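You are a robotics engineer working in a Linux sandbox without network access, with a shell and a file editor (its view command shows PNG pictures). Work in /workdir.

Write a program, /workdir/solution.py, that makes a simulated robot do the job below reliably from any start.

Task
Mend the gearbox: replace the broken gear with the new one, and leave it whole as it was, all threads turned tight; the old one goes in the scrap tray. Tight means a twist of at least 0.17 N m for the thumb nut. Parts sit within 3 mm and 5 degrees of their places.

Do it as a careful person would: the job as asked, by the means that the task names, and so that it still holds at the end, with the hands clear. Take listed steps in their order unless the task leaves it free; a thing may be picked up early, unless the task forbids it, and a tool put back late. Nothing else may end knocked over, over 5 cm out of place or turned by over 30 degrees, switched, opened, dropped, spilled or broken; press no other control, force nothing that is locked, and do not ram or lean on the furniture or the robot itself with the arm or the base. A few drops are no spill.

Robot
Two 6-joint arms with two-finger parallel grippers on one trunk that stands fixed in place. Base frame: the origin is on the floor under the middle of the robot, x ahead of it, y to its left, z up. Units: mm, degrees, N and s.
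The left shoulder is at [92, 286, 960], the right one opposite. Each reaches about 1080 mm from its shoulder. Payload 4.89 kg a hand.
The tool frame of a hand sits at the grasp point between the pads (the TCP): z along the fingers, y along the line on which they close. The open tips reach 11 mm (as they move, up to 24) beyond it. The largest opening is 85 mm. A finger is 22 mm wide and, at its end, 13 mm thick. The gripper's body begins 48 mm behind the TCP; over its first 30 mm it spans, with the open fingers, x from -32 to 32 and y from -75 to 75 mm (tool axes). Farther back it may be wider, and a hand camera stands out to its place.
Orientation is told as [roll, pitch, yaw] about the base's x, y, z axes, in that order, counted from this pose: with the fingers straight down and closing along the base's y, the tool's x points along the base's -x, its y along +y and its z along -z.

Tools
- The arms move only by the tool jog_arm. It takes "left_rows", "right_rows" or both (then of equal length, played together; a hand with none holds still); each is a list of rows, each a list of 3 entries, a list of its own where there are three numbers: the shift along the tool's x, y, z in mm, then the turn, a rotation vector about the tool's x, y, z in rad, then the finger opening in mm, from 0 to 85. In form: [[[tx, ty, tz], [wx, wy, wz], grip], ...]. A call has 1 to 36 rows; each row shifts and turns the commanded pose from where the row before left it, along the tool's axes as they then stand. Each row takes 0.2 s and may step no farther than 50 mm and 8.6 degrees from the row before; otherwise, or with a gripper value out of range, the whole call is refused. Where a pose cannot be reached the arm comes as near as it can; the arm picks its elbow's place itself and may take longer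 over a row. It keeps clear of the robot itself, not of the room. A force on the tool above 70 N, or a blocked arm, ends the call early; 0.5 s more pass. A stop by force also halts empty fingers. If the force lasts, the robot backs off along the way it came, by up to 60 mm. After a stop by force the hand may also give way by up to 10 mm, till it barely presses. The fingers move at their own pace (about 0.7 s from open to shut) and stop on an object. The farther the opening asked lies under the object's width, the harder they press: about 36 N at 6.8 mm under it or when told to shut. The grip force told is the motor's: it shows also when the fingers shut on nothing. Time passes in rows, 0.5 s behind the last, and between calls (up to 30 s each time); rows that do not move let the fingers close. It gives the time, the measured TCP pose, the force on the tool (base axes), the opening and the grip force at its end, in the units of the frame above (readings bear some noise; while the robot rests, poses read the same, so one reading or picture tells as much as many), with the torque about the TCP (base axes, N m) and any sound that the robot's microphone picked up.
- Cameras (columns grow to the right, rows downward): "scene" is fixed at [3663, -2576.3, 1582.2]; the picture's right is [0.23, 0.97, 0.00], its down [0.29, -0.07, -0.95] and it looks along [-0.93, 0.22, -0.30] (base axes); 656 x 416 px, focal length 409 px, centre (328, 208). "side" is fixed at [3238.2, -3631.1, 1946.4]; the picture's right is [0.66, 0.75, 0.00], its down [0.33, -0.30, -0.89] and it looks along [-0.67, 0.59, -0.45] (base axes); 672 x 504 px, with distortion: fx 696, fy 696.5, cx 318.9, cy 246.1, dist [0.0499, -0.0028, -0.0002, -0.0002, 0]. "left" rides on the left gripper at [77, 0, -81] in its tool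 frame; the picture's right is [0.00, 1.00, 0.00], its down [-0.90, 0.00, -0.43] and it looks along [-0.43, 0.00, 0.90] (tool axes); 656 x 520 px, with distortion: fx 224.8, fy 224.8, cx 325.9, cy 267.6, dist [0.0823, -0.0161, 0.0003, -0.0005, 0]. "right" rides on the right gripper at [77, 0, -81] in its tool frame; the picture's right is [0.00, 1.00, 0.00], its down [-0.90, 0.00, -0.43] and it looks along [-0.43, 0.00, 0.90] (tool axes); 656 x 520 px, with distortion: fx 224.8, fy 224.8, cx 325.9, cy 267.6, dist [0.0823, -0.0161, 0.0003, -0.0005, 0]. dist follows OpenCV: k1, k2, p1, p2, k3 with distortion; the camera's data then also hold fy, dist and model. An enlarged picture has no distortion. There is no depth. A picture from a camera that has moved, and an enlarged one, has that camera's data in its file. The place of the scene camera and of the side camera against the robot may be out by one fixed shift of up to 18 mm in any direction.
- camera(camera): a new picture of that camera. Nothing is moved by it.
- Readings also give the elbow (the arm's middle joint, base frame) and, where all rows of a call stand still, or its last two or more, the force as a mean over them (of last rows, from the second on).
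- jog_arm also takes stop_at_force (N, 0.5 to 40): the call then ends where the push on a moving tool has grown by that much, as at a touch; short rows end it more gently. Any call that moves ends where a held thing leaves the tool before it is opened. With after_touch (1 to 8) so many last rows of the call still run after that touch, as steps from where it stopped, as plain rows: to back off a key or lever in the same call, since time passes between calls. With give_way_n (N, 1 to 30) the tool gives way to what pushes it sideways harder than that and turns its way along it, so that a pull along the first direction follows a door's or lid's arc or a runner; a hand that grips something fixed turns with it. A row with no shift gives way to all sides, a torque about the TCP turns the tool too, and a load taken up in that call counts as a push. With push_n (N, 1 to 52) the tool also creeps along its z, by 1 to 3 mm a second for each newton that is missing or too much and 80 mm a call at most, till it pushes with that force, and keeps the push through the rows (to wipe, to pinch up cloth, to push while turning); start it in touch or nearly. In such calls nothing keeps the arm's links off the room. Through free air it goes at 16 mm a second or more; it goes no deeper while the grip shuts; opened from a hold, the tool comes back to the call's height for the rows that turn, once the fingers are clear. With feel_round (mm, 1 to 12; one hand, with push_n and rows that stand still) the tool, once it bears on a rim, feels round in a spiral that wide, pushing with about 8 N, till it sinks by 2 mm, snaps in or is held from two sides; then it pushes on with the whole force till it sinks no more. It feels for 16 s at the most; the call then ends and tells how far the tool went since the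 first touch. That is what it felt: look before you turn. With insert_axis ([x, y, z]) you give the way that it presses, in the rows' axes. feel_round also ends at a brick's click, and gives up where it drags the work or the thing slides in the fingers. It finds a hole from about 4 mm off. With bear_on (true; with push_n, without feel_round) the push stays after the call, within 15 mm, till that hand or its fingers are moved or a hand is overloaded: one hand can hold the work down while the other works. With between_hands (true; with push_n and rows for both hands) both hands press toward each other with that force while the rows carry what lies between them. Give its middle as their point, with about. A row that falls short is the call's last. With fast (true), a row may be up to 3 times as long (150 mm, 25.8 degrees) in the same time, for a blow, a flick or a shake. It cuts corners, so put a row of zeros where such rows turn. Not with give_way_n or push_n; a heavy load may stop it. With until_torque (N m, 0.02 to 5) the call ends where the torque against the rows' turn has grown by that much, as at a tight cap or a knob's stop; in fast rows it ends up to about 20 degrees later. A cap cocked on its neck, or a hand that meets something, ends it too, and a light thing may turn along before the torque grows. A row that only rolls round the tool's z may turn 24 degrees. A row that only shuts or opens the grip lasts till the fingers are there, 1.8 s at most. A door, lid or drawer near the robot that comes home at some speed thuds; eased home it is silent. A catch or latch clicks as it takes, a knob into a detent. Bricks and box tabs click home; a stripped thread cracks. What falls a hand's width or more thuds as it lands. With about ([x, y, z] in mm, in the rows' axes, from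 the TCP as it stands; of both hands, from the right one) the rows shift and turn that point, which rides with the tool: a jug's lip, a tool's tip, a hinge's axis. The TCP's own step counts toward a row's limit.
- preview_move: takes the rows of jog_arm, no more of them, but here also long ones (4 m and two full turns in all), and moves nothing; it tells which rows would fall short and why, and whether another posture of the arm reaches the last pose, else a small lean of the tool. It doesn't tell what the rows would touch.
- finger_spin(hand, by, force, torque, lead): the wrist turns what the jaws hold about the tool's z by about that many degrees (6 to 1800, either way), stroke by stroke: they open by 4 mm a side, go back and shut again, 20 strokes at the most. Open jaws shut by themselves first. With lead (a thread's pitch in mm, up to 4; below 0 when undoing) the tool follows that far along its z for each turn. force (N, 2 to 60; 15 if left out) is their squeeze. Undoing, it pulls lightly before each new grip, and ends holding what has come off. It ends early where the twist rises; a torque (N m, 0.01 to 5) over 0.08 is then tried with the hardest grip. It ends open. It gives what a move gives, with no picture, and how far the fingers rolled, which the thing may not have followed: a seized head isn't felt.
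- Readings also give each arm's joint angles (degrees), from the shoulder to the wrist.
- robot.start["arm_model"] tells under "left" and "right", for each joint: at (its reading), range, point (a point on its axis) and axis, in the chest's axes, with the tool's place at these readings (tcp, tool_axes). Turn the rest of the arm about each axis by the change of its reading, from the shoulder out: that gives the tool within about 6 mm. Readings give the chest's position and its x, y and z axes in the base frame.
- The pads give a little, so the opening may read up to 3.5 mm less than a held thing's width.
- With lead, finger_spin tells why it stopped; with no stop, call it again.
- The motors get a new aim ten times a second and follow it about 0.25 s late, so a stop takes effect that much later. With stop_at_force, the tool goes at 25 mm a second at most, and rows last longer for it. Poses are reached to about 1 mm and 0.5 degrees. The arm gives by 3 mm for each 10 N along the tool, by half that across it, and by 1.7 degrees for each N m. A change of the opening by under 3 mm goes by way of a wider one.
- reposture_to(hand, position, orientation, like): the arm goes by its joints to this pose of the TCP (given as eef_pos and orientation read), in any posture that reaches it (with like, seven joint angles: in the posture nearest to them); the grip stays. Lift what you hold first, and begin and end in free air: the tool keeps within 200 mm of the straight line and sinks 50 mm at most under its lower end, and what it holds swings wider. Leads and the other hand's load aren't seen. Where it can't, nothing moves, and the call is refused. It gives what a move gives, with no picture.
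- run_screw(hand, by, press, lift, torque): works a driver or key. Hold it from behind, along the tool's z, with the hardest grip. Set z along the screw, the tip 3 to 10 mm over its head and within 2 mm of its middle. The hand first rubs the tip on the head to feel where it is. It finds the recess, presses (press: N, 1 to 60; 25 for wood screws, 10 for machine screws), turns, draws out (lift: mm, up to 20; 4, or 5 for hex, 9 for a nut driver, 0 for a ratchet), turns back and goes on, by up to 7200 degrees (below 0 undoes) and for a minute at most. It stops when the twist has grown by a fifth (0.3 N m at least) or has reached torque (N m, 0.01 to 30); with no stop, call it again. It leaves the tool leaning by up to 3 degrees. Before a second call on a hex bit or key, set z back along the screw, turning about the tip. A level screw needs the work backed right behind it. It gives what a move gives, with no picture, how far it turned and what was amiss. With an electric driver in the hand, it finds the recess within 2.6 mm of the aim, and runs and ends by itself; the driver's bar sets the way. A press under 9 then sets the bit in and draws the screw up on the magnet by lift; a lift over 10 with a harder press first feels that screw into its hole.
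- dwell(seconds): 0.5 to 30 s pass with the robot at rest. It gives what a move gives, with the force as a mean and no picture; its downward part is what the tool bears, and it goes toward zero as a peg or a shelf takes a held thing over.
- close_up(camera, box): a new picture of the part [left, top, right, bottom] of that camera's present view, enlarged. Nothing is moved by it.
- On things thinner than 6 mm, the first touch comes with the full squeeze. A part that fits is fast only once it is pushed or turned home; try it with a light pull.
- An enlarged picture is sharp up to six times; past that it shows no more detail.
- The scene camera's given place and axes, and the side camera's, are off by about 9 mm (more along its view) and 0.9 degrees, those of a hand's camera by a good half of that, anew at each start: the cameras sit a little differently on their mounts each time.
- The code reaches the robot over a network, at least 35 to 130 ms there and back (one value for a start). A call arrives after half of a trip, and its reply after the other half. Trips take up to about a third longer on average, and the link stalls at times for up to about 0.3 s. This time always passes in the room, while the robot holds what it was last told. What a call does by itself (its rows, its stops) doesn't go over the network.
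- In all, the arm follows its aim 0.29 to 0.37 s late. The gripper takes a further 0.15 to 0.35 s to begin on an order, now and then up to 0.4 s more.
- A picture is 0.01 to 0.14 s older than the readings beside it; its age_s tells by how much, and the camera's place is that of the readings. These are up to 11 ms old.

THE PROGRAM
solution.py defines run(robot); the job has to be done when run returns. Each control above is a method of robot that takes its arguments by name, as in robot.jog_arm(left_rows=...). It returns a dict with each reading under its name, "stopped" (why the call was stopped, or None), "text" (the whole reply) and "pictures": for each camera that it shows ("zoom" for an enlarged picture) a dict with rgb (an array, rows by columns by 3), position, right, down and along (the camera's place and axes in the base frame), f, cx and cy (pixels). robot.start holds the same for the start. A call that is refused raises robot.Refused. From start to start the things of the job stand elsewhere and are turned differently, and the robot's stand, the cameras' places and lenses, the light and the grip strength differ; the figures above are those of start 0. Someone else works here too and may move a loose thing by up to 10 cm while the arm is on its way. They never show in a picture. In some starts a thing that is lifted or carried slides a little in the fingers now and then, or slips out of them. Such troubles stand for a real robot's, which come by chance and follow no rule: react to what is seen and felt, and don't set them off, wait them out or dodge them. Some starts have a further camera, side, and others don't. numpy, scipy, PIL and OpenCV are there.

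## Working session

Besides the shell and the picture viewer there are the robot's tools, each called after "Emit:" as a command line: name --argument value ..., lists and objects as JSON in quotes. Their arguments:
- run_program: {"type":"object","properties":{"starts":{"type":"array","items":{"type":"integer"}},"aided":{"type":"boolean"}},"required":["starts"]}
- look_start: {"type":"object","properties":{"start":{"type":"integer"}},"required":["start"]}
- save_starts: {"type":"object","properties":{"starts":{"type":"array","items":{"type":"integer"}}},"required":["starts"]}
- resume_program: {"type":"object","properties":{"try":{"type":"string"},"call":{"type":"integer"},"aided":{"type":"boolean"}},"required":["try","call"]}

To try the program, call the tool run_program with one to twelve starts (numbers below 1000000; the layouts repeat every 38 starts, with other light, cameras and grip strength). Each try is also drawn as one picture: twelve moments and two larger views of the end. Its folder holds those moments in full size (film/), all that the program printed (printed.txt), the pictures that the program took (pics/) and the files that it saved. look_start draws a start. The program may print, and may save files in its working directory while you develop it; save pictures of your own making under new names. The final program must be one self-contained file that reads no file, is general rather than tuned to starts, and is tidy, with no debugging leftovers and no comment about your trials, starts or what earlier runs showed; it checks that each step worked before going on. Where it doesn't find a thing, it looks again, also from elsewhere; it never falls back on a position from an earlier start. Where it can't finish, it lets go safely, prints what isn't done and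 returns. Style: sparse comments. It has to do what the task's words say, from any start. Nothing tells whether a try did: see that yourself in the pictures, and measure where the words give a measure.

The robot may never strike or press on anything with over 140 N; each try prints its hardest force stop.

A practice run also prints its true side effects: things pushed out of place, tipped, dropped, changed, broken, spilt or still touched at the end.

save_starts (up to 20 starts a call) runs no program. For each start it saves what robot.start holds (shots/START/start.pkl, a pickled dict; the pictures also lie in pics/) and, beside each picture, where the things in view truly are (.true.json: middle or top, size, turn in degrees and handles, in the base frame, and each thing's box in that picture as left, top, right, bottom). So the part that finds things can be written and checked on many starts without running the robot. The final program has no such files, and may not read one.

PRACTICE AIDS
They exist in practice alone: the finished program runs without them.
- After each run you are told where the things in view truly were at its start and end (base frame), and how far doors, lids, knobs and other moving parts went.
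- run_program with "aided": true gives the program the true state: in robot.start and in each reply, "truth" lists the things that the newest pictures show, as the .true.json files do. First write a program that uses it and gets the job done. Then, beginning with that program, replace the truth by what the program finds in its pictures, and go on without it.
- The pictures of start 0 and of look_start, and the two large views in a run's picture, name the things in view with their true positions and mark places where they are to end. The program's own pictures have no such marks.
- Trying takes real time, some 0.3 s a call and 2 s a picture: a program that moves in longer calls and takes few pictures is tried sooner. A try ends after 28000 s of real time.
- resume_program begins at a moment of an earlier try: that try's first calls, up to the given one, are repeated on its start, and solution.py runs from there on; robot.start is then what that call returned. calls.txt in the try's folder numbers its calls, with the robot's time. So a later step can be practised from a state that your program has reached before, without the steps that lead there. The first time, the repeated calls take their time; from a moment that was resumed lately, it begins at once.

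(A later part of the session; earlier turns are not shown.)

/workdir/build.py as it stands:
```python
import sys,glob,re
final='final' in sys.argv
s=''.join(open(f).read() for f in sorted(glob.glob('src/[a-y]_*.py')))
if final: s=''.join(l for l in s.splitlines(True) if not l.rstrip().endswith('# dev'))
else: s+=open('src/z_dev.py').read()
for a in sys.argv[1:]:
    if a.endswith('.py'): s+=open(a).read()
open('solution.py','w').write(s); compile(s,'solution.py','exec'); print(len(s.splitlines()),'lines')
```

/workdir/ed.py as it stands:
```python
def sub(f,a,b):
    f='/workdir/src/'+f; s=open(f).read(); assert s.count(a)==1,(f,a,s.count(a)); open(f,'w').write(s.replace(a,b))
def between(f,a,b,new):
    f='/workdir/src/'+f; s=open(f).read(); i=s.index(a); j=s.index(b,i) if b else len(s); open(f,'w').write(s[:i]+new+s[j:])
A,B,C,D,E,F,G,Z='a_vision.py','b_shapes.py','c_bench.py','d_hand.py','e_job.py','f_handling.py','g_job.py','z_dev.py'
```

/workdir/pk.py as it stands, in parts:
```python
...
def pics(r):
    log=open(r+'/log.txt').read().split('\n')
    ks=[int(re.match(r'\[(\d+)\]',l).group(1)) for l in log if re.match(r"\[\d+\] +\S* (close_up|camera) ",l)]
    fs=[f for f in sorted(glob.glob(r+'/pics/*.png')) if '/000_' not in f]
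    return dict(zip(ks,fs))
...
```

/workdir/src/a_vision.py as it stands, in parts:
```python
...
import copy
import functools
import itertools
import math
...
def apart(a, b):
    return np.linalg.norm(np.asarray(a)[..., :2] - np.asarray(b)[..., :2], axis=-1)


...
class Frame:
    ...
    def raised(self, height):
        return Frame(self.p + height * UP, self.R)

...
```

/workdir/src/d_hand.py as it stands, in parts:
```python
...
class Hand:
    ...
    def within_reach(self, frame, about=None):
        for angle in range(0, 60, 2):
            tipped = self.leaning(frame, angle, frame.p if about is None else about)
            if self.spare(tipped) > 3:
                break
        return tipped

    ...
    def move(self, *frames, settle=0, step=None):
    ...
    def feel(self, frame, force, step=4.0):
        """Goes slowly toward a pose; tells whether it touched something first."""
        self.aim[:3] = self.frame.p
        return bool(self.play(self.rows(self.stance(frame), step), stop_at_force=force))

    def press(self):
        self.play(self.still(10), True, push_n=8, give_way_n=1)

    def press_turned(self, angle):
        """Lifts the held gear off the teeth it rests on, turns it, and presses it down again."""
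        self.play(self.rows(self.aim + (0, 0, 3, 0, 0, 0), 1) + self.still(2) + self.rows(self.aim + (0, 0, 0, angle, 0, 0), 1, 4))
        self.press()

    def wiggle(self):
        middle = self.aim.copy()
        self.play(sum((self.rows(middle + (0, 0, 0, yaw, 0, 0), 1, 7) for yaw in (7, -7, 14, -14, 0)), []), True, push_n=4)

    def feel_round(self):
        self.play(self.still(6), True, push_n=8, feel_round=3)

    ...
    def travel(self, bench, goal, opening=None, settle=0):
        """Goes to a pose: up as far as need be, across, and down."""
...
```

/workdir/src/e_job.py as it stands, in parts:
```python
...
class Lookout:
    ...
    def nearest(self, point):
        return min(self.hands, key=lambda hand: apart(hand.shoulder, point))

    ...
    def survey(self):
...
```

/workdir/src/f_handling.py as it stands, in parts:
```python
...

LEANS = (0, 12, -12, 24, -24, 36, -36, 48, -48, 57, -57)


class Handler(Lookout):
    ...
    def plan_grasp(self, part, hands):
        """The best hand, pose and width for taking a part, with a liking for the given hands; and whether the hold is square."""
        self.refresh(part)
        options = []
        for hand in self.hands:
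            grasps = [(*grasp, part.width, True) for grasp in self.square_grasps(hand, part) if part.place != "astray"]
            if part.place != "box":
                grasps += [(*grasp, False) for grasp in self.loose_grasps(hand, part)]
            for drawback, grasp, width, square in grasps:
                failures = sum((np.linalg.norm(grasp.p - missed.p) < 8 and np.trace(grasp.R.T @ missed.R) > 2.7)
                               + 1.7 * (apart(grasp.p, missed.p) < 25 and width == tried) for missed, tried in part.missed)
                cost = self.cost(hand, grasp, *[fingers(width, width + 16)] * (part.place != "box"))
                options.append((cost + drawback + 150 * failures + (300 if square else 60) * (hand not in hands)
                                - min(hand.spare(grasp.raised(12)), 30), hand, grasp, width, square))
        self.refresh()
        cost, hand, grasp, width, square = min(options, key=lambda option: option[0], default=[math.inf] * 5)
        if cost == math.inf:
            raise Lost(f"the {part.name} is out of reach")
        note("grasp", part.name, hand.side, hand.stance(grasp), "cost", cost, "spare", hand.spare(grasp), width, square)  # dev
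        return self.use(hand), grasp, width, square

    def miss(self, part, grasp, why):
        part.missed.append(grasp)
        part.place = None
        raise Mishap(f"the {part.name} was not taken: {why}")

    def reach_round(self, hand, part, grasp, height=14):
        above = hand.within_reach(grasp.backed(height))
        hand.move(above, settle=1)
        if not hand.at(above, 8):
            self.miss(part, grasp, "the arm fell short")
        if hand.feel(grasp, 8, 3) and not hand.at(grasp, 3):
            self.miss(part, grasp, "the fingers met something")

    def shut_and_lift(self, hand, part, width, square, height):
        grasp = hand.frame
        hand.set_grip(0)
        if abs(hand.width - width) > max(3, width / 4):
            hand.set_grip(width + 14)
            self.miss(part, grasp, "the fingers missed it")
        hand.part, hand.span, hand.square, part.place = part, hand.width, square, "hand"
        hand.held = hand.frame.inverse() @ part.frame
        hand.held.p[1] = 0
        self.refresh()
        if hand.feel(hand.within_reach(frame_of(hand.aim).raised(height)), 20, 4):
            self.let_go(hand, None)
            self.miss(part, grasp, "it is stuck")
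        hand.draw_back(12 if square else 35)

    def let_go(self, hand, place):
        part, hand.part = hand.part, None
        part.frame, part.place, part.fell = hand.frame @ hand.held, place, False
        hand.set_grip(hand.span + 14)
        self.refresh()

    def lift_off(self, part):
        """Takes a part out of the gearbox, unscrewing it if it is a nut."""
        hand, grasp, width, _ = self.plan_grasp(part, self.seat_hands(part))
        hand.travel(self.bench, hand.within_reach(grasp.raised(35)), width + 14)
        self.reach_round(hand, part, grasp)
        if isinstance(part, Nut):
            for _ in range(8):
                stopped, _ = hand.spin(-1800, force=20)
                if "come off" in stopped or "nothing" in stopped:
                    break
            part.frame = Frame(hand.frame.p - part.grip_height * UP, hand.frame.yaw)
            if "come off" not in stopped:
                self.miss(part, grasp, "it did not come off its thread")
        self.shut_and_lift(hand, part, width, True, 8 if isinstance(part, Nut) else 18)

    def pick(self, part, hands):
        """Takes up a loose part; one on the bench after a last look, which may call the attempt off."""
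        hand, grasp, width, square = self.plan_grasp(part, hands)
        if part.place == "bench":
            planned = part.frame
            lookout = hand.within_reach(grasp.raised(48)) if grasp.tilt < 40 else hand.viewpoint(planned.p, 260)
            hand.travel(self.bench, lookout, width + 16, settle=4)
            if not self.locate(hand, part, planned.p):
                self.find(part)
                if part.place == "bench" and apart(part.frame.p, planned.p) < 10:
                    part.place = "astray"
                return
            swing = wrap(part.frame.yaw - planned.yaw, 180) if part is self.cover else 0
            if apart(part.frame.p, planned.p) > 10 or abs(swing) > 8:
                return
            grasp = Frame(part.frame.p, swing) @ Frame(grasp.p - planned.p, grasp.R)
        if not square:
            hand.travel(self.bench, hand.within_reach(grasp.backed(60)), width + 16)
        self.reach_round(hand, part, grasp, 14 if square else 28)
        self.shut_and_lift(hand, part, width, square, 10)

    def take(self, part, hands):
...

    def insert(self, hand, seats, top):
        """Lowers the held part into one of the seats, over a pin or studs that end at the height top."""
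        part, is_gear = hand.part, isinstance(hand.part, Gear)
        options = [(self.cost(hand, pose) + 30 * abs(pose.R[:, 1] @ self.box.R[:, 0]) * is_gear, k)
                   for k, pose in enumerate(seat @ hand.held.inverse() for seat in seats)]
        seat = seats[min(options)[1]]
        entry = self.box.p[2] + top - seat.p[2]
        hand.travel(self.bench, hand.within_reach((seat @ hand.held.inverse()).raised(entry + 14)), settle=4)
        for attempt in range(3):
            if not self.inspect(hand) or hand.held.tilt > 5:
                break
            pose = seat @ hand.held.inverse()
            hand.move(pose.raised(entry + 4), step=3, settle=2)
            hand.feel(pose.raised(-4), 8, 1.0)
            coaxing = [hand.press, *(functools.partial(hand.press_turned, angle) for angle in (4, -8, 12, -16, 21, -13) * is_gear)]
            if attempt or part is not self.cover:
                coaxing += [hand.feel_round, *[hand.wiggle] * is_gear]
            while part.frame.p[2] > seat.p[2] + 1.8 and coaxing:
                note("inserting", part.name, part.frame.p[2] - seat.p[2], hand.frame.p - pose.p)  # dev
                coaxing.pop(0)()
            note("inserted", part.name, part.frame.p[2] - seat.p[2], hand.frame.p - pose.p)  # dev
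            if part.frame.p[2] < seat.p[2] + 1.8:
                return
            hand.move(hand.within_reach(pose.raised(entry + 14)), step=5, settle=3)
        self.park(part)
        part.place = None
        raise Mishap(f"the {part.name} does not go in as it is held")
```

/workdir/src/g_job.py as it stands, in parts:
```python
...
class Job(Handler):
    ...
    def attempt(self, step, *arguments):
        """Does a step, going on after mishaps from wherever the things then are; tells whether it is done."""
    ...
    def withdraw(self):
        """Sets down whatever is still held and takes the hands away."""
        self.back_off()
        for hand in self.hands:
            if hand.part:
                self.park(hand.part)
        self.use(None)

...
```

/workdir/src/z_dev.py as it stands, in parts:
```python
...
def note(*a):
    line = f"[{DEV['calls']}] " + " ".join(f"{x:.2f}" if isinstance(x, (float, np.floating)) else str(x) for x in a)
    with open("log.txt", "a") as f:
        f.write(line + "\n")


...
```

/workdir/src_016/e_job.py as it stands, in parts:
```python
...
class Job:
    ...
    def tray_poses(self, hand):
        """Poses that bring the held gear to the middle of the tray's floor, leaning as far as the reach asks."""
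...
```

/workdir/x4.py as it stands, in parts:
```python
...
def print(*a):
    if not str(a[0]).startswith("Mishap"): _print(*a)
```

View /workdir/v/a.jpg

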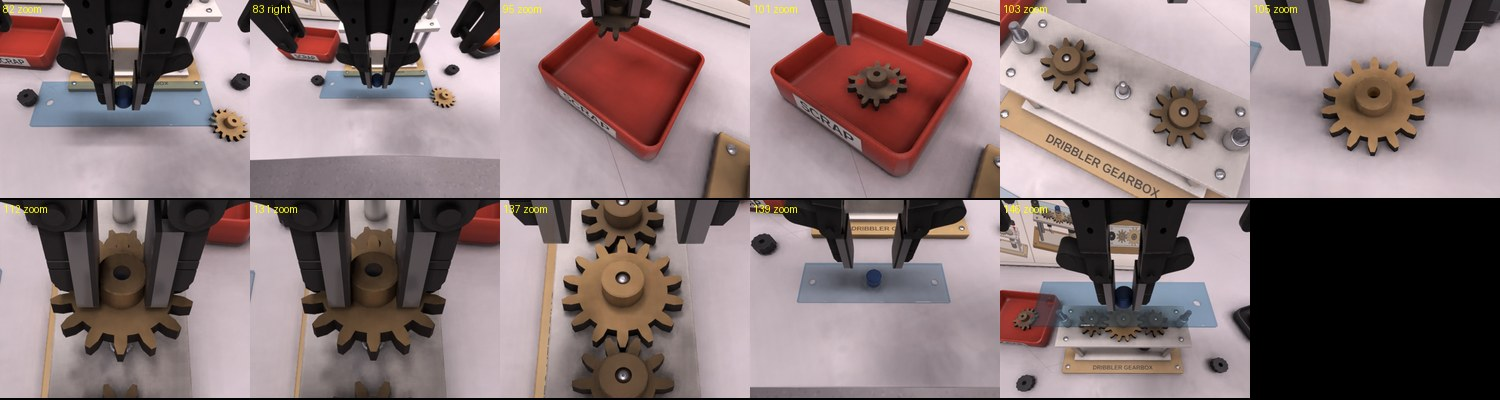

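```bash
cd /workdir && python - <<'E'
from ed import *
sub(A,'import functools\n','')
sub(F,'''    def miss(self, part, grasp, why):
        part.missed.append(grasp)
''','''    def miss(self, part, grasp, width, why):
        part.missed.append((grasp, width))
''')
for why in ('"the arm fell short"','"the fingers met something"','"the fingers missed it"','"it is stuck"','"it did not come off its thread"'):
    sub(F,f'self.miss(part, grasp, {why})',f'self.miss(part, grasp, width, {why})')
sub(F,'def reach_round(self, hand, part, grasp, height=14):','def reach_round(self, hand, part, grasp, width, height=14):')
sub(F,'self.reach_round(hand, part, grasp)\n','self.reach_round(hand, part, grasp, width)\n')
sub(F,'self.reach_round(hand, part, grasp, 14 if square else 28)','self.reach_round(hand, part, grasp, width, 14 if square else 28)')
sub(F,'''                failures = sum((np.linalg.norm(grasp.p - missed.p) < 8 and np.trace(grasp.R.T @ missed.R) > 2.7)
                               + 1.7 * (apart(grasp.p, missed.p) < 25 and width == tried) for missed, tried in part.missed)
''','''                for missed, tried in part.missed:
                    if tried == width and apart(grasp.p, missed.p) < 25:
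                        drawback += 250 + 150 * (np.linalg.norm(grasp.p - missed.p) < 8 and np.trace(grasp.R.T @ missed.R) > 2.7)
''')
sub(F,'cost + drawback + 150 * failures + (300','cost + drawback + (300')
between(F,'            coaxing = [hand.press,','            hand.move(hand.within_reach(pose.raised(entry + 14)), step=5','''            if self.coax(hand, seat, attempt > 0):
                return
''')
sub(F,'''    def insert(self, hand, seats, top):''','''    def coax(self, hand, seat, again):
        """Works a part that has stopped on a pin, a stud or the small gears' teeth on into its seat; tells whether it is there."""
        part, teeth = hand.part, 9 if isinstance(hand.part, Gear) else SEATED

        def height():
            return part.frame.p[2] - seat.p[2]

        note("inserting", part.name, height())  # dev
        if height() > SEATED:
            hand.press()
        if height() > teeth and (again or part is not self.cover):
            hand.feel_round()
        for angle in (4, -8, 12, -16, 21, -13):
            if SEATED < height() < teeth:
                hand.press_turned(angle)
        if SEATED < height() < teeth and again:
            hand.wiggle()
        note("inserted", part.name, height())  # dev
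        return height() <= SEATED

    def insert(self, hand, seats, top):''')
sub(F,'''LEANS = (0, 12, -12, 24, -24, 36, -36, 48, -48, 57, -57)
''','''LEANS = (0, 12, -12, 24, -24, 36, -36, 48, -48, 57, -57)
SEATED = 1.8
''')
E
sed -n '/def insert/,$p' src/f_handling.py; for f in x1 x2 x3 x4; do echo "--- $f $(wc -l < $f.py)"; grep -m3 -E "def |drop" $f.py | cut -c1-140; done
```

```text
    def insert(self, hand, seats, top):
        """Lowers the held part into one of the seats, over a pin or studs that end at the height top."""
        part, is_gear = hand.part, isinstance(hand.part, Gear)
        options = [(self.cost(hand, pose) + 30 * abs(pose.R[:, 1] @ self.box.R[:, 0]) * is_gear, k)
                   for k, pose in enumerate(seat @ hand.held.inverse() for seat in seats)]
        seat = seats[min(options)[1]]
        entry = self.box.p[2] + top - seat.p[2]
        hand.travel(self.bench, hand.within_reach((seat @ hand.held.inverse()).raised(entry + 14)), settle=4)
        for attempt in range(3):
            if not self.inspect(hand) or hand.held.tilt > 5:
                break
            pose = seat @ hand.held.inverse()
            hand.move(pose.raised(entry + 4), step=3, settle=2)
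            hand.feel(pose.raised(-4), 8, 1.0)
            if self.coax(hand, seat, attempt > 0):
                return
            hand.move(hand.within_reach(pose.raised(entry + 14)), step=5, settle=3)
        self.park(part)
        part.place = None
        raise Mishap(f"the {part.name} does not go in as it is held")
--- x1 32
def _run(robot):
    def twist(n, sign, count):
--- x2 15
def _run(robot):
--- x3 18
def _run(robot):
--- x4 51
def read(self, reply):
def shut(self, hand, part, width, square, height):
def play(self, rows, rebased=False, **options):
```

```bash
cd /workdir && cat x4.py
```

```text
SAB = dict(due=None, t=0.0, left={}, rng=None)
_play, _shut = Hand.play, Handler.shut_and_lift
_read = Hand.read


def read(self, reply):
    SAB["t"] = reply["time_s"]
    if SAB["rng"] is None:
        SAB["rng"] = np.random.default_rng(int(abs(reply["left_eef_pos"][0] * 10 + reply["right_eef_pos"][1] * 1000)) + SEED)
    _read(self, reply)


def shut(self, hand, part, width, square, height):
    key = (id(part), DEV.get("step"))
    SAB["left"].setdefault(key, BUDGET)
    SAB["due"] = None
    _shut(self, hand, part, width, square, height)
    if SAB["left"][key] and square:
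        SAB["left"][key] -= 1
        SAB["due"] = SAB["t"] + SAB["rng"].uniform(0.3, 5.5)


def play(self, rows, rebased=False, **options):
    if self.part and SAB["due"] is not None and not options and self.grip == 0:
        n = int((SAB["due"] - SAB["t"]) / 0.2)
        if n < len(rows):
            SAB["due"] = None
            n = min(max(n, 0), 30)
            rows = [[a, b, self.grip] for a, b, _ in rows[:n]] + [[a, b, self.span + 6] for a, b, _ in (rows[n:n + 2] + self.still(2))[:2]]
            reply = self.robot.jog_arm(**{self.side + "_rows": rows})
            self.grip = self.span + 6
            self.read(reply); self.aim = self.stance(self.frame)
            part, self.part = self.part, None
            part.frame, part.place, part.fell = self.frame @ self.held, None, True
            raise Mishap(f"DROP {part.name} at {part.frame.p}")
    return _play(self, rows, rebased, **options)


_checkpoint = checkpoint
def checkpoint(job, k):
    DEV["step"] = k
    _checkpoint(job, k)


Hand.play, Handler.shut_and_lift, Hand.read = play, shut, read
BUDGET, SEED = 1, 1
_print = print
def print(*a):
    if not str(a[0]).startswith("Mishap"): _print(*a)
```

```bash
cd /workdir && sed -i 's/^BUDGET, SEED = 1, 1/BUDGET, SEED = 1, 2/' x4.py && python build.py x4.py
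```

```text
1797 lines
```

Emit:
run_program --starts '[105,110,88,91,98,102,104,95]' --aided true

```text
start 105: the program ran to its end; ended at 871 s after 218 calls; force stops 0; side effects: gb nut1 on the floor; picture: runs/038_start105/film.png
truly, at the start (base frame, mm): small gear middle [790.0, 86.0, 842.0], turned -72.0 degrees; small gear middle [790.0, 13.0, 842.0], turned -72.0 degrees; new gear middle [654.0, -197.0, 747.0], turned 71.0 degrees; gear cover middle [790.0, 50.0, 860.0], turned -90.0 degrees; thumb nut middle [790.0, 118.0, 862.0], turned -90.0 degrees; thumb nut middle [790.0, -18.0, 862.0], turned -90.0 degrees; broken gear middle [790.0, 50.0, 842.0], turned -90.0 degrees; scrap top [804.0, 357.0, 744.0], turned -91.0 degrees; scrap tray middle [804.0, 357.0, 754.0], turned -91.0 degrees; orange ball middle [782.0, -330.0, 765.0], turned 162.0 degrees
truly, at the end (base frame, mm): small gear middle [790.0, 86.0, 842.0], turned -72.0 degrees; small gear middle [790.0, 13.0, 842.0], turned -72.0 degrees; new gear middle [654.0, -197.0, 747.0], turned 71.0 degrees; gear cover middle [790.0, 50.0, 860.0], turned -90.0 degrees; thumb nut middle [771.0, 174.0, 746.0], turned -71.0 degrees; thumb nut middle [610.0, -1471.0, 12.0], turned -95.0 degrees; broken gear middle [790.0, 50.0, 842.0], turned -90.0 degrees; scrap top [804.0, 357.0, 744.0], turned -91.0 degrees
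Not done: taking off the second thumb nut; taking off the cover; putting the broken gear in the scrap tray; fitting the new gear; fitting the cover; tightening the first thumb nut; tightening the second thumb nut

start 110: the program ran to its end; ended at 1762 s after 426 calls; force stops 0; side effects: gb broken was dropped, not set down; picture: runs/038_start110/film.png
truly, at the start (base frame, mm): small gear middle [790.0, 36.0, 842.0], turned -72.0 degrees; small gear middle [790.0, -37.0, 842.0], turned -72.0 degrees; new gear middle [856.0, -196.0, 747.0], turned 158.0 degrees; gear cover middle [790.0, 0.0, 860.0], turned -90.0 degrees; thumb nut middle [790.0, 68.0, 862.0], turned -90.0 degrees; thumb nut middle [790.0, -68.0, 862.0], turned -90.0 degrees; broken gear middle [790.0, 0.0, 842.0], turned -90.0 degrees; scrap top [801.0, 307.0, 744.0], turned -96.0 degrees
truly, at the end (base frame, mm): small gear middle [790.0, 36.0, 842.0], turned -72.0 degrees; small gear middle [790.0, -37.0, 842.0], turned -72.0 degrees; new gear middle [790.0, -1.0, 842.0], turned -167.0 degrees; gear cover middle [789.0, 0.0, 860.0], turned -90.0 degrees; thumb nut middle [790.0, 68.0, 862.0], turned -156.0 degrees; thumb nut middle [790.0, -68.0, 862.0], turned -156.0 degrees; broken gear middle [805.0, 307.0, 751.0], turned 164.0 degrees; scrap top [802.0, 308.0, 744.0], turned -96.0 degrees
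The gearbox is mended.

start 88: the program ran to its end; ended at 1448 s after 333 calls; force stops 0; side effects: none; picture: runs/038_start88/film.png
truly, at the start (base frame, mm): small gear middle [790.0, 87.0, 842.0], turned -72.0 degrees; small gear middle [790.0, 13.0, 842.0], turned -72.0 degrees; new gear middle [894.0, -127.0, 747.0], turned -21.0 degrees; gear cover middle [790.0, 50.0, 860.0], turned -90.0 degrees; thumb nut middle [790.0, 118.0, 862.0], turned -90.0 degrees; thumb nut middle [790.0, -18.0, 862.0], turned -90.0 degrees; scrap top [923.0, 304.0, 744.0], turned -117.0 degrees
truly, at the end (base frame, mm): small gear middle [790.0, 87.0, 842.0], turned -72.0 degrees; small gear middle [790.0, 13.0, 842.0], turned -72.0 degrees; new gear middle [790.0, 50.0, 842.0], turned 66.0 degrees; gear cover middle [791.0, 51.0, 860.0], turned -90.0 degrees; thumb nut middle [790.0, 118.0, 862.0], turned -93.0 degrees; thumb nut middle [790.0, -18.0, 862.0], turned -88.0 degrees; broken gear middle [924.0, 303.0, 751.0], turned -150.0 degrees; scrap top [923.0, 304.0, 744.0], turned -117.0 degrees
The gearbox is mended.

start 91: the program ran to its end; ended at 1683 s after 424 calls; force stops 0; side effects: none; picture: runs/038_start91/film.png
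truly, at the start (base frame, mm): small gear middle [840.0, 36.0, 842.0], turned -72.0 degrees; small gear middle [840.0, -37.0, 842.0], turned -72.0 degrees; new gear middle [1020.0, 145.0, 747.0], turned 172.0 degrees; gear cover middle [840.0, 0.0, 860.0], turned -90.0 degrees; thumb nut middle [840.0, -68.0, 862.0], turned -90.0 degrees; broken gear middle [840.0, 0.0, 842.0], turned -90.0 degrees; scrap top [867.0, 206.0, 744.0], turned -116.0 degrees
truly, at the end (base frame, mm): small gear middle [840.0, 36.0, 842.0], turned -72.0 degrees; small gear middle [840.0, -37.0, 842.0], turned -72.0 degrees; new gear middle [840.0, 0.0, 842.0], turned -64.0 degrees; gear cover middle [839.0, 0.0, 860.0], turned -90.0 degrees; thumb nut middle [840.0, 68.0, 862.0], turned -104.0 degrees; thumb nut middle [840.0, -68.0, 862.0], turned 28.0 degrees; broken gear middle [868.0, 206.0, 751.0], turned -37.0 degrees; scrap top [867.0, 206.0, 744.0], turned -116.0 degrees
The gearbox is mended.

start 98: the program ran to its end; ended at 1628 s after 362 calls; force stops 0; side effects: none; picture: runs/038_start98/film.png
truly, at the start (base frame, mm): small gear middle [840.0, 86.0, 842.0], turned -72.0 degrees; small gear middle [840.0, 13.0, 842.0], turned -72.0 degrees; new gear middle [692.0, 210.0, 747.0], turned -165.0 degrees; gear cover middle [840.0, 50.0, 860.0], turned -90.0 degrees; thumb nut middle [840.0, 118.0, 862.0], turned -90.0 degrees; thumb nut middle [840.0, -18.0, 862.0], turned -90.0 degrees; broken gear middle [840.0, 50.0, 842.0], turned -90.0 degrees; scrap top [946.0, 351.0, 744.0], turned -122.0 degrees
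truly, at the end (base frame, mm): small gear middle [840.0, 86.0, 842.0], turned -72.0 degrees; small gear middle [840.0, 13.0, 842.0], turned -72.0 degrees; new gear middle [840.0, 50.0, 842.0], turned 13.0 degrees; gear cover middle [839.0, 49.0, 860.0], turned -90.0 degrees; thumb nut middle [840.0, 118.0, 862.0], turned 0.0 degrees; thumb nut middle [840.0, -18.0, 862.0], turned 63.0 degrees; broken gear middle [950.0, 352.0, 751.0], turned -41.0 degrees; scrap top [946.0, 351.0, 744.0], turned -122.0 degrees
The gearbox is mended.

start 102: the program ran to its end; ended at 2239 s after 847 calls; force stops 0; side effects: none; picture: runs/038_start102/film.png
truly, at the start (base frame, mm): small gear middle [840.0, -114.0, 842.0], turned -72.0 degrees; small gear middle [840.0, -187.0, 842.0], turned -72.0 degrees; new gear middle [710.0, -152.0, 747.0], turned 1.0 degrees; gear cover middle [840.0, -150.0, 860.0], turned -90.0 degrees; thumb nut middle [840.0, -218.0, 862.0], turned -90.0 degrees; broken gear middle [840.0, -150.0, 842.0], turned -90.0 degrees; scrap top [765.0, 125.0, 744.0], turned -92.0 degrees; scrap tray middle [765.0, 125.0, 754.0], turned -92.0 degrees; orange ball middle [812.0, -352.0, 765.0], turned 161.0 degrees; ball dish middle [812.0, -352.0, 749.0], turned -102.0 degrees
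truly, at the end (base frame, mm): small gear middle [840.0, -114.0, 842.0], turned -75.0 degrees; small gear middle [840.0, -187.0, 842.0], turned -72.0 degrees; new gear middle [840.0, -150.0, 842.0], turned 92.0 degrees; gear cover middle [1041.0, -195.0, 751.0], turned -85.0 degrees; thumb nut middle [828.0, 122.0, 746.0], turned -22.0 degrees; thumb nut middle [745.0, -270.0, 746.0], turned -160.0 degrees; broken gear middle [766.0, 126.0, 751.0], turned -139.0 degrees; scrap top [765.0, 125.0, 744.0], turned -92.0 degrees
Not done: fitting the cover; tightening the first thumb nut; tightening the second thumb nut

start 104: the program ran to its end; ended at 1587 s after 380 calls; force stops 0; side effects: none; picture: runs/038_start104/film.png
truly, at the start (base frame, mm): small gear middle [840.0, 86.0, 842.0], turned -72.0 degrees; small gear middle [840.0, 13.0, 842.0], turned -72.0 degrees; new gear middle [700.0, 216.0, 747.0], turned 100.0 degrees; gear cover middle [840.0, 50.0, 860.0], turned -90.0 degrees; thumb nut middle [840.0, 118.0, 862.0], turned -90.0 degrees; thumb nut middle [840.0, -18.0, 862.0], turned -90.0 degrees; broken gear middle [840.0, 50.0, 842.0], turned -90.0 degrees; scrap top [1019.0, 275.0, 744.0], turned -112.0 degrees
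truly, at the end (base frame, mm): small gear middle [840.0, 86.0, 842.0], turned -72.0 degrees; small gear middle [840.0, 13.0, 842.0], turned -77.0 degrees; new gear middle [840.0, 50.0, 842.0], turned 167.0 degrees; gear cover middle [839.0, 49.0, 860.0], turned -90.0 degrees; thumb nut middle [840.0, 118.0, 862.0], turned -35.0 degrees; thumb nut middle [840.0, -18.0, 862.0], turned -95.0 degrees; broken gear middle [1022.0, 273.0, 751.0], turned -15.0 degrees; scrap top [1019.0, 275.0, 744.0], turned -112.0 degrees
The gearbox is mended.

start 95: the program ran to its end; ended at 1082 s after 312 calls; force stops 0; side effects: none; picture: runs/038_start95/film.png
truly, at the start (base frame, mm): small gear middle [790.0, -63.0, 842.0], turned -72.0 degrees; small gear middle [790.0, -137.0, 842.0], turned -72.0 degrees; new gear middle [770.0, -245.0, 747.0], turned -101.0 degrees; gear cover middle [790.0, -100.0, 860.0], turned -90.0 degrees; thumb nut middle [790.0, -32.0, 862.0], turned -90.0 degrees; thumb nut middle [790.0, -168.0, 862.0], turned -90.0 degrees; broken gear middle [790.0, -100.0, 842.0], turned -90.0 degrees; scrap top [916.0, 119.0, 744.0], turned -79.0 degrees; orange ball middle [741.0, -473.0, 765.0], turned 176.0 degrees; ball dish middle [741.0, -473.0, 749.0], turned -87.0 degrees
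truly, at the end (base frame, mm): small gear middle [790.0, -63.0, 842.0], turned -72.0 degrees; small gear middle [790.0, -137.0, 842.0], turned -72.0 degrees; new gear middle [770.0, -245.0, 747.0], turned -101.0 degrees; gear cover middle [844.0, -123.0, 749.0], turned -91.0 degrees; thumb nut middle [761.0, 70.0, 746.0], turned -116.0 degrees; thumb nut middle [848.0, -267.0, 746.0], turned -123.0 degrees; broken gear middle [790.0, -100.0, 842.0], turned -90.0 degrees; scrap top [916.0, 119.0, 744.0], turned -79.0 degrees
Not done: taking off the cover; putting the broken gear in the scrap tray; fitting the new gear; fitting the cover; tightening the first thumb nut; tightening the second thumb nut
```

```bash
cd /workdir; for s in 95 102; do echo "== $s"; grep -E "MISHAP|examined|\] grasp|=== STEP" runs/038_start$s/log.txt | awk '/DROP cover/{c++} c>=('$s'==95?1:2)' | head -16 | cut -c1-170; done; echo "== 110"; grep -E "MISHAP|examined|\] grasp|=== STEP|in tray" runs/038_start110/log.txt | awk '/STEP 3/{c=1} /STEP 4/{c=0} c' | cut -c1-170
```

```text
== 95
[174] MISHAP DROP cover at [ 865.7  -126.7   879.69]
[243] MISHAP the cover is not in sight
[311] MISHAP the cover is not in sight
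== 102
[462] MISHAP DROP cover at [ 842.13 -149.46  879.82]
[486] examined cover astray [ 976.7  -191.25  752.37] axis [-0.66 -0.03 -0.75] 138.52 -87.25 sunk 0
[486] grasp cover right [ 972.24 -187.78  769.57  172.74  -10.62   10.75] cost 715.12 spare 14.18 16 False
[491] MISHAP the cover was not taken: the fingers missed it
[517] examined cover astray [1010.68 -203.05  746.25] axis [-0.01 -0.01 -1.  ] 179.01 -98.73 sunk 0.04
[517] grasp cover right [1009.16 -203.27  767.8  -167.07  -23.46   -5.06] cost 893.08 spare 43.57 16 False
[520] MISHAP the cover was not taken: the fingers met something
[548] examined cover astray [1011.57 -203.21  748.05] axis [-0.04  0.   -1.  ] 177.58 -98.58 sunk 0
[548] grasp cover right [1010.09 -203.77  769.61   12.68  -23.28   -5.84] cost 1138.03 spare 42.88 16 False
[551] MISHAP the cover was not taken: the fingers met something
[561] examined cover astray [1019.96 -201.4   748.28] axis [-0.05 -0.   -1.  ] 177.37 -94.78 sunk 0
[561] grasp cover right [1018.47 -201.91  769.84   12.71  -23.31   -5.73] cost 1440.16 spare 34.19 16 False
[564] MISHAP the cover was not taken: the fingers met something
[592] examined cover astray [1029.09 -199.13  747.57] axis [-0.03 -0.02 -1.  ] 177.96 -88.32 sunk 0
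[592] grasp cover right [1027.53 -199.29  769.13   12.97  -23.5    -4.88] cost 2847.86 spare 24.56 16 False
[595] MISHAP the cover was not taken: the fingers met something
== 110
[158] === STEP 3
[158] grasp broken gear right [790.44  -0.66 865.3   89.94   0.     0.  ] cost -26.54 spare 70.79 16 True
[166] MISHAP DROP broken gear at [803.66 305.23 847.26]
[177] examined broken gear astray [799.94 303.93 749.8 ] axis [0.01 0.02 1.  ] 1.45 -216.51 sunk 0
[180] grasp broken gear left [799.98 304.13 777.27  51.08  -0.16   0.13] cost 380.46 spare 178.11 16 False
[194] in tray 0.12 1.00
```

```bash
cd /workdir && cat > lm.py <<'E'
import sys,pk
from PIL import Image, ImageDraw
w=int(sys.argv[2]); h=int(w*.8); cols=int(sys.argv[3]); tiles=[]
for spec in sys.argv[4:]:
    r,ks=spec.split(':'); P=pk.pics('runs/'+r)
    for k in map(int,ks.split(',')):
        k=min(P,key=lambda j:abs(j-k)); im=Image.open(P[k]).convert('RGB').rotate(180); s=min(w/im.width,h/im.height); im=im.resize((int(im.width*s),int(im.height*s)),Image.LANCZOS)
        t=Image.new('RGB',(w,h)); t.paste(im); ImageDraw.Draw(t).text((3,3),f"{r[9:]}:{k}",fill=(255,255,0)); tiles.append(t)
o=Image.new('RGB',(w*cols,h*((len(tiles)+cols-1)//cols)))
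for i,t in enumerate(tiles): o.paste(t,(w*(i%cols),h*(i//cols)))
o.save(sys.argv[1],quality=88)
E
grep -E "sighting|silhouette" runs/038_start95/log.txt | awk -F'[][]' '$2>174 && $2<244' | cut -c1-110 | head -24; ls runs/038_start95/exam_* | sed 's/.*exam_//' | tr '\n' ' '; grep -E "^\[(18[0-9]|19[0-4])\]" runs/038_start110/log.txt | grep jog | cut -c1-200 | sed -n 5,14p; python lm.py v/a.jpg 330 4 038_start95:178,180,182,194 038_start102:466,484,486,517
```

```text
[226] sighting cover [ 844.38 -120.43  738.89] 0.00
[241] sighting cover [ 842.04 -125.38  738.89] 0.00
060.pkl 082.pkl 104.pkl 126.pkl 146.pkl 167.pkl 184.pkl 190.pkl 202.pkl 208.pkl 214.pkl 221.pkl 232.pkl 252.pkl 258.pkl 270.pkl 276.pkl 282.pkl 289.pkl 300.pkl [185]     859.70 jog_arm {'left_rows': 3, 'stop_at_force': 20} l [799.6, 303.8, 788.1] [0.1, -0.4, 50.9] F[-0.2, -0.2, 0.1] M[-0.02, -0.01, -0.03] w15.3 g43.5 
[186]     861.30 jog_arm {'left_rows': 4} l [799.1, 303.6, 822.6] [0.1, -0.4, 50.9] F[0.9, 0.0, 0.7] M[-0.03, -0.01, -0.02] w15.3 g44.3 
[187]     864.10 jog_arm {'left_rows': 10} l [803.5, 308.1, 848.6] [0.2, -0.1, -2.8] F[0.0, 0.5, 0.2] M[-0.01, 0.02, 0.01] w15.3 g43.8 
[189]     865.70 jog_arm {'left_rows': 2} l [804.7, 306.2, 818.9] [0.2, -0.1, -2.8] F[0.2, -0.3, 1.0] M[0.05, -0.02, 0.01] w15.3 g44.0 
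[190]     866.90 jog_arm {'left_rows': 2} l [803.9, 306.0, 792.0] [0.2, -0.1, -2.8] F[-0.1, 0.8, 0.1] M[0.01, 0.0, -0.01] w15.3 g43.2 
[191]     869.70 jog_arm {'left_rows': 10, 'stop_at_force': 3} l [806.5, 307.4, 778.7] [0.2, -0.1, -2.8] F[0.5, -0.2, 0.3] M[-0.05, -0.02, -0.01] w15.3 g44.5 
[192]     871.20 jog_arm {'left_rows': 2} l [806.3, 307.4, 777.7] [0.2, -0.1, -2.8] F[0.2, -0.3, -0.3] M[-0.01, 0.04, -0.02] w29.6 g0.0 
[193]     873.80 jog_arm {'left_rows': 9} l [808.2, 307.6, 837.8] [0.2, -0.1, -2.8] F[0.9, -0.7, -0.6] M[-0.02, 0.05, -0.01] w29.6 g0.0 
```

View /workdir/v/a.jpg

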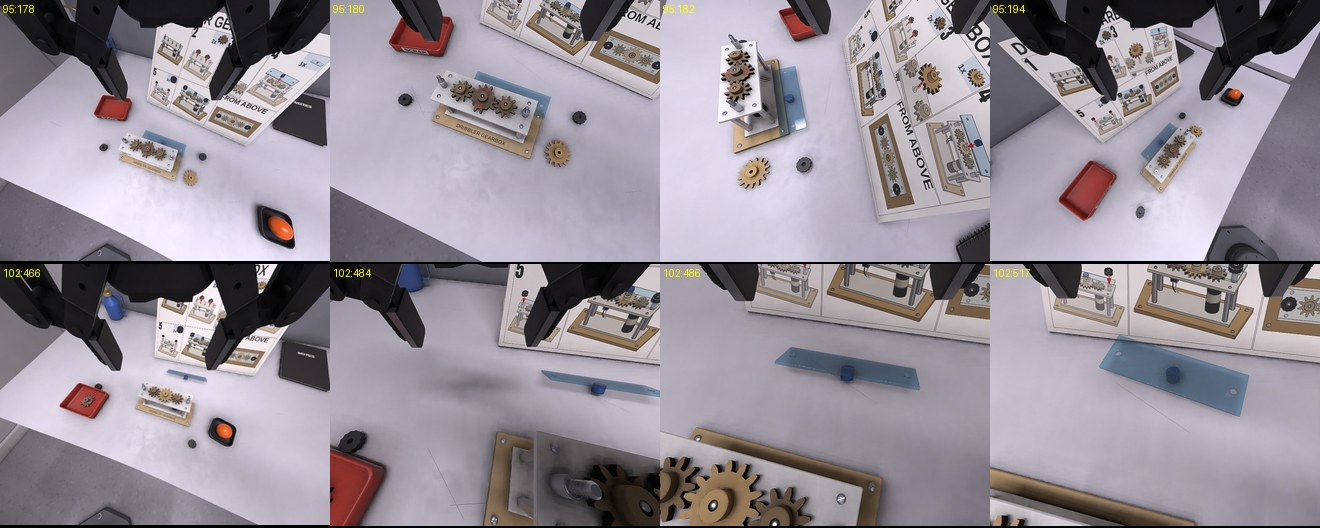

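```bash
cd /workdir && cat > x6.py <<'E'


def _run(robot):
    job = Job(robot)
    job.survey()
    for part in (*job.nuts, job.cover):
        job.attempt(job.put_aside, part)
    hand = job.take(job.old, [job.nearest(job.tray.frame.p)])
    hand.travel(job.bench, job.tray_poses(hand)[0].raised(90), settle=3)
    job.let_go(hand, None); job.old.fell = True
    deep = int(job.box.p[0]) > 815
    if deep:
        def set_down(hand, pose):
            hand.move(hand.within_reach(pose.raised(14)), settle=1)
            print("touched", hand.feel(pose.raised(-7), 3, 1.5))
            return True
        job.set_down = set_down
    print("deep", deep, job.attempt(job.scrap, job.old), job.old.missed)
    job.withdraw()
E
python build.py x6.py
```

```text
1765 lines
```

Emit:
run_program --starts '[110,96,89,106]'

```text
start 110: the program ran to its end; ended at 638 s after 124 calls; force stops 0; side effects: gb broken was dropped, not set down; picture: runs/039_start110/film.png
truly, at the start (base frame, mm): small gear middle [790.0, 36.0, 842.0], turned -72.0 degrees; small gear middle [790.0, -37.0, 842.0], turned -72.0 degrees; new gear middle [856.0, -196.0, 747.0], turned 158.0 degrees; gear cover middle [790.0, 0.0, 860.0], turned -90.0 degrees; thumb nut middle [790.0, 68.0, 862.0], turned -90.0 degrees; thumb nut middle [790.0, -68.0, 862.0], turned -90.0 degrees; broken gear middle [790.0, 0.0, 842.0], turned -90.0 degrees; scrap top [801.0, 307.0, 744.0], turned -96.0 degrees
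truly, at the end (base frame, mm): small gear middle [790.0, 36.0, 842.0], turned -72.0 degrees; small gear middle [790.0, -37.0, 842.0], turned -72.0 degrees; new gear middle [856.0, -196.0, 747.0], turned 158.0 degrees; gear cover middle [671.0, 16.0, 749.0], turned -90.0 degrees; thumb nut middle [761.0, 166.0, 746.0], turned -151.0 degrees; thumb nut middle [760.0, -165.0, 746.0], turned -30.0 degrees; broken gear middle [802.0, 306.0, 751.0], turned -155.0 degrees; scrap top [801.0, 307.0, 744.0], turned -96.0 degrees
deep False True []

start 96: the program ran to its end; ended at 627 s after 124 calls; force stops 0; side effects: none; picture: runs/039_start96/film.png
truly, at the start (base frame, mm): small gear middle [790.0, 36.0, 842.0], turned -72.0 degrees; small gear middle [790.0, -37.0, 842.0], turned -72.0 degrees; new gear middle [782.0, -145.0, 747.0], turned -97.0 degrees; gear cover middle [790.0, 0.0, 860.0], turned -90.0 degrees; thumb nut middle [790.0, 68.0, 862.0], turned -90.0 degrees; thumb nut middle [790.0, -68.0, 862.0], turned -90.0 degrees; broken gear middle [790.0, 0.0, 842.0], turned -90.0 degrees; scrap top [729.0, 199.0, 744.0], turned -94.0 degrees; scrap tray middle [729.0, 199.0, 754.0], turned -94.0 degrees
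truly, at the end (base frame, mm): small gear middle [790.0, 36.0, 842.0], turned -72.0 degrees; small gear middle [790.0, -37.0, 842.0], turned -72.0 degrees; new gear middle [782.0, -145.0, 747.0], turned -97.0 degrees; gear cover middle [670.0, 14.0, 749.0], turned -90.0 degrees; thumb nut middle [838.0, 166.0, 746.0], turned -30.0 degrees; thumb nut middle [746.0, -209.0, 746.0], turned -90.0 degrees; broken gear middle [731.0, 199.0, 751.0], turned 170.0 degrees; scrap top [729.0, 199.0, 744.0], turned -94.0 degrees
deep False True []

start 89: the program ran to its end; ended at 586 s after 103 calls; force stops 0; side effects: none; picture: runs/039_start89/film.png
truly, at the start (base frame, mm): small gear middle [840.0, -14.0, 842.0], turned -72.0 degrees; small gear middle [840.0, -87.0, 842.0], turned -72.0 degrees; new gear middle [735.0, -173.0, 747.0], turned -83.0 degrees; gear cover middle [840.0, -50.0, 860.0], turned -90.0 degrees; thumb nut middle [840.0, 18.0, 862.0], turned -90.0 degrees; thumb nut middle [840.0, -118.0, 862.0], turned -90.0 degrees; broken gear middle [840.0, -50.0, 842.0], turned -90.0 degrees; scrap top [789.0, 176.0, 744.0], turned -81.0 degrees; scrap tray middle [789.0, 176.0, 754.0], turned -81.0 degrees; orange ball middle [846.0, -279.0, 765.0], turned 165.0 degrees; ball dish middle [846.0, -279.0, 749.0], turned -99.0 degrees
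truly, at the end (base frame, mm): small gear middle [840.0, -14.0, 842.0], turned -72.0 degrees; small gear middle [840.0, -87.0, 842.0], turned -72.0 degrees; new gear middle [735.0, -173.0, 747.0], turned -83.0 degrees; gear cover middle [729.0, -32.0, 749.0], turned -90.0 degrees; thumb nut middle [896.0, 135.0, 746.0], turned -60.0 degrees; broken gear middle [789.0, 177.0, 751.0], turned -150.0 degrees; scrap top [789.0, 176.0, 744.0], turned -81.0 degrees; scrap tray middle [789.0, 176.0, 754.0], turned -81.0 degrees
^^^^^^^^^^^^^^^^^^^^^^^^^^^^^^^^^^^^^^^^^^^^^^^^^^^^^^^^^^^^^^^^^^^^^^^^^^^^^^^^^^^^^
AttributeError: Can't get local object '_run.<locals>.set_down'

start 106: the program ran to its end; ended at 581 s after 103 calls; force stops 0; side effects: gb broken was dropped, not set down; picture: runs/039_start106/film.png
truly, at the start (base frame, mm): small gear middle [840.0, -14.0, 842.0], turned -72.0 degrees; small gear middle [840.0, -87.0, 842.0], turned -72.0 degrees; new gear middle [777.0, -190.0, 747.0], turned 64.0 degrees; gear cover middle [840.0, -50.0, 860.0], turned -90.0 degrees; thumb nut middle [840.0, 18.0, 862.0], turned -90.0 degrees; thumb nut middle [840.0, -118.0, 862.0], turned -90.0 degrees; broken gear middle [840.0, -50.0, 842.0], turned -90.0 degrees; scrap top [813.0, 129.0, 744.0], turned -59.0 degrees; scrap tray middle [813.0, 129.0, 754.0], turned -59.0 degrees
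truly, at the end (base frame, mm): small gear middle [840.0, -14.0, 842.0], turned -72.0 degrees; small gear middle [840.0, -87.0, 842.0], turned -72.0 degrees; new gear middle [777.0, -190.0, 747.0], turned 64.0 degrees; gear cover middle [730.0, -45.0, 749.0], turned -90.0 degrees; thumb nut middle [909.0, 212.0, 746.0], turned -60.0 degrees; thumb nut middle [864.0, -210.0, 746.0], turned -30.0 degrees; broken gear middle [818.0, 127.0, 751.0], turned -121.0 degrees; scrap top [813.0, 129.0, 744.0], turned -59.0 degrees; scrap tray middle [813.0, 129.0, 754.0], turned -59.0 degrees; leaflet middle [1091.0, -66.0, 873.0], turned -91.0 degrees
^^^^^^^^^^^^^^^^^^^^^^^^^^^^^^^^^^^^^^^^^^^^^^^^^^^^^^^^^^^^^^^^^^^^^^^^^^^^^^^^^^^^^
AttributeError: Can't get local object '_run.<locals>.set_down'
```

```bash
cd /workdir && sed -i 's/raised(90)/raised(125)/; s/def set_down(hand, pose)/def set_down(self, hand, pose)/; s/job.set_down = set_down/Job.set_down = set_down/' x6.py && python build.py x6.py; grep -h -E "in tray|stop_at_force': 3\}" runs/039_start110/log.txt runs/039_start96/log.txt | cut -c1-190 | grep -B1 "in tray"
```

```text
1765 lines
[118]     628.40 jog_arm {'left_rows': 10, 'stop_at_force': 3} l [804.6, 306.0, 778.1] [0.0, -0.1, 13.6] F[-0.1, 0.6, 2.2] M[0.01, 0.03, -0.03] w15.8 g44.4 
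[121] in tray 0.12 1.00
--
[118]     617.60 jog_arm {'left_rows': 10, 'stop_at_force': 3} l [730.2, 199.8, 778.3] [-0.2, -0.1, -26.6] F[-0.3, -0.3, 0.4] M[-0.02, 0.03, 0.0] w16.1 g39.0 ["stopped in row 10 (left hand):
[121] in tray 0.12 1.00
```

Emit:
run_program --starts '[96,89,106]'

```text
start 96: the program ran to its end; ended at 621 s after 124 calls; force stops 0; side effects: gb broken was dropped, not set down; picture: runs/040_start96/film.png
truly, at the start (base frame, mm): small gear middle [790.0, 36.0, 842.0], turned -72.0 degrees; small gear middle [790.0, -37.0, 842.0], turned -72.0 degrees; new gear middle [782.0, -145.0, 747.0], turned -97.0 degrees; gear cover middle [790.0, 0.0, 860.0], turned -90.0 degrees; thumb nut middle [790.0, 68.0, 862.0], turned -90.0 degrees; thumb nut middle [790.0, -68.0, 862.0], turned -90.0 degrees; broken gear middle [790.0, 0.0, 842.0], turned -90.0 degrees; scrap top [729.0, 199.0, 744.0], turned -94.0 degrees; scrap tray middle [729.0, 199.0, 754.0], turned -94.0 degrees
truly, at the end (base frame, mm): small gear middle [790.0, 36.0, 842.0], turned -72.0 degrees; small gear middle [790.0, -37.0, 842.0], turned -72.0 degrees; new gear middle [782.0, -145.0, 747.0], turned -97.0 degrees; gear cover middle [670.0, 14.0, 749.0], turned -90.0 degrees; thumb nut middle [838.0, 166.0, 746.0], turned -30.0 degrees; thumb nut middle [747.0, -210.0, 746.0], turned -120.0 degrees; broken gear middle [731.0, 199.0, 751.0], turned -164.0 degrees; scrap top [729.0, 199.0, 744.0], turned -94.0 degrees
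deep False True []

start 89: the program ran to its end; ended at 616 s after 124 calls; force stops 0; side effects: gb broken was dropped, not set down; picture: runs/040_start89/film.png
truly, at the start (base frame, mm): small gear middle [840.0, -14.0, 842.0], turned -72.0 degrees; small gear middle [840.0, -87.0, 842.0], turned -72.0 degrees; new gear middle [735.0, -173.0, 747.0], turned -83.0 degrees; gear cover middle [840.0, -50.0, 860.0], turned -90.0 degrees; thumb nut middle [840.0, 18.0, 862.0], turned -90.0 degrees; thumb nut middle [840.0, -118.0, 862.0], turned -90.0 degrees; broken gear middle [840.0, -50.0, 842.0], turned -90.0 degrees; scrap top [789.0, 176.0, 744.0], turned -81.0 degrees; scrap tray middle [789.0, 176.0, 754.0], turned -81.0 degrees; orange ball middle [846.0, -279.0, 765.0], turned 165.0 degrees; ball dish middle [846.0, -279.0, 749.0], turned -99.0 degrees
truly, at the end (base frame, mm): small gear middle [840.0, -14.0, 842.0], turned -72.0 degrees; small gear middle [840.0, -87.0, 842.0], turned -72.0 degrees; new gear middle [735.0, -173.0, 747.0], turned -83.0 degrees; gear cover middle [729.0, -32.0, 749.0], turned -90.0 degrees; thumb nut middle [896.0, 135.0, 746.0], turned -90.0 degrees; broken gear middle [791.0, 176.0, 751.0], turned -117.0 degrees; scrap top [789.0, 176.0, 744.0], turned -81.0 degrees
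touched True
deep True True []

start 106: the program ran to its end; ended at 622 s after 124 calls; force stops 0; side effects: gb broken was dropped, not set down; picture: runs/040_start106/film.png
truly, at the start (base frame, mm): small gear middle [840.0, -14.0, 842.0], turned -72.0 degrees; small gear middle [840.0, -87.0, 842.0], turned -72.0 degrees; new gear middle [777.0, -190.0, 747.0], turned 64.0 degrees; gear cover middle [840.0, -50.0, 860.0], turned -90.0 degrees; thumb nut middle [840.0, 18.0, 862.0], turned -90.0 degrees; thumb nut middle [840.0, -118.0, 862.0], turned -90.0 degrees; broken gear middle [840.0, -50.0, 842.0], turned -90.0 degrees; scrap top [813.0, 129.0, 744.0], turned -59.0 degrees; scrap tray middle [813.0, 129.0, 754.0], turned -59.0 degrees
truly, at the end (base frame, mm): small gear middle [840.0, -14.0, 842.0], turned -72.0 degrees; small gear middle [840.0, -87.0, 842.0], turned -72.0 degrees; new gear middle [777.0, -190.0, 747.0], turned 64.0 degrees; gear cover middle [729.0, -44.0, 749.0], turned -90.0 degrees; thumb nut middle [910.0, 212.0, 746.0], turned -90.0 degrees; thumb nut middle [865.0, -210.0, 746.0], turned -30.0 degrees; broken gear middle [814.0, 128.0, 751.0], turned -49.0 degrees; scrap top [813.0, 129.0, 744.0], turned -59.0 degrees
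touched True
deep True True []
```

```bash
cd /workdir && python build.py final >/dev/null; python ex6.py runs/038_start95/exam_232.pkl; echo; grep -E "^\[(22[5-9]|23[0-2])\]" runs/038_start95/log.txt | grep -v close_up | cut -c1-130; python lm.py v/a.jpg 330 4 038_start95:226,228,230,232; ls runs/038_start95/sil_232* v/ex/sil_232*
```

```text
 BAD 038 95/exam_232 ver [180]  0
[225]     919.00 jog_arm {'right_rows': 11} r [894.2, -359.3, 1069.8] [0.0, 0.2, 4.5] F[-0.7, 0.0, 0.5] M[0.01, -0.04, -0.02] w85.
[226]      camera {'camera': 'right'}  
[226] sighting cover [ 844.38 -120.43  738.89] 0.00
[227]     923.10 jog_arm {'right_rows': 15} r [896.8, 40.3, 897.0] [9.8, -9.5, -24.8] F[0.6, -0.4, -0.3] M[0.01, 0.01, 0.02] w85.0
[229]     926.70 jog_arm {'right_rows': 14} r [925.0, -352.2, 927.3] [-0.1, 0.4, 21.1] F[-1.1, -0.3, 0.3] M[0.0, 0.02, 0.02] w85.0
[231]     932.10 jog_arm {'right_rows': 23} r [969.7, -60.2, 925.9] [-19.7, 0.0, 110.9] F[-0.3, 0.2, -1.1] M[0.0, 0.04, 0.03] w85.ls: cannot access 'runs/038_start95/sil_232*': No such file or directory
ls: cannot access 'v/ex/sil_232*': No such file or directory
```

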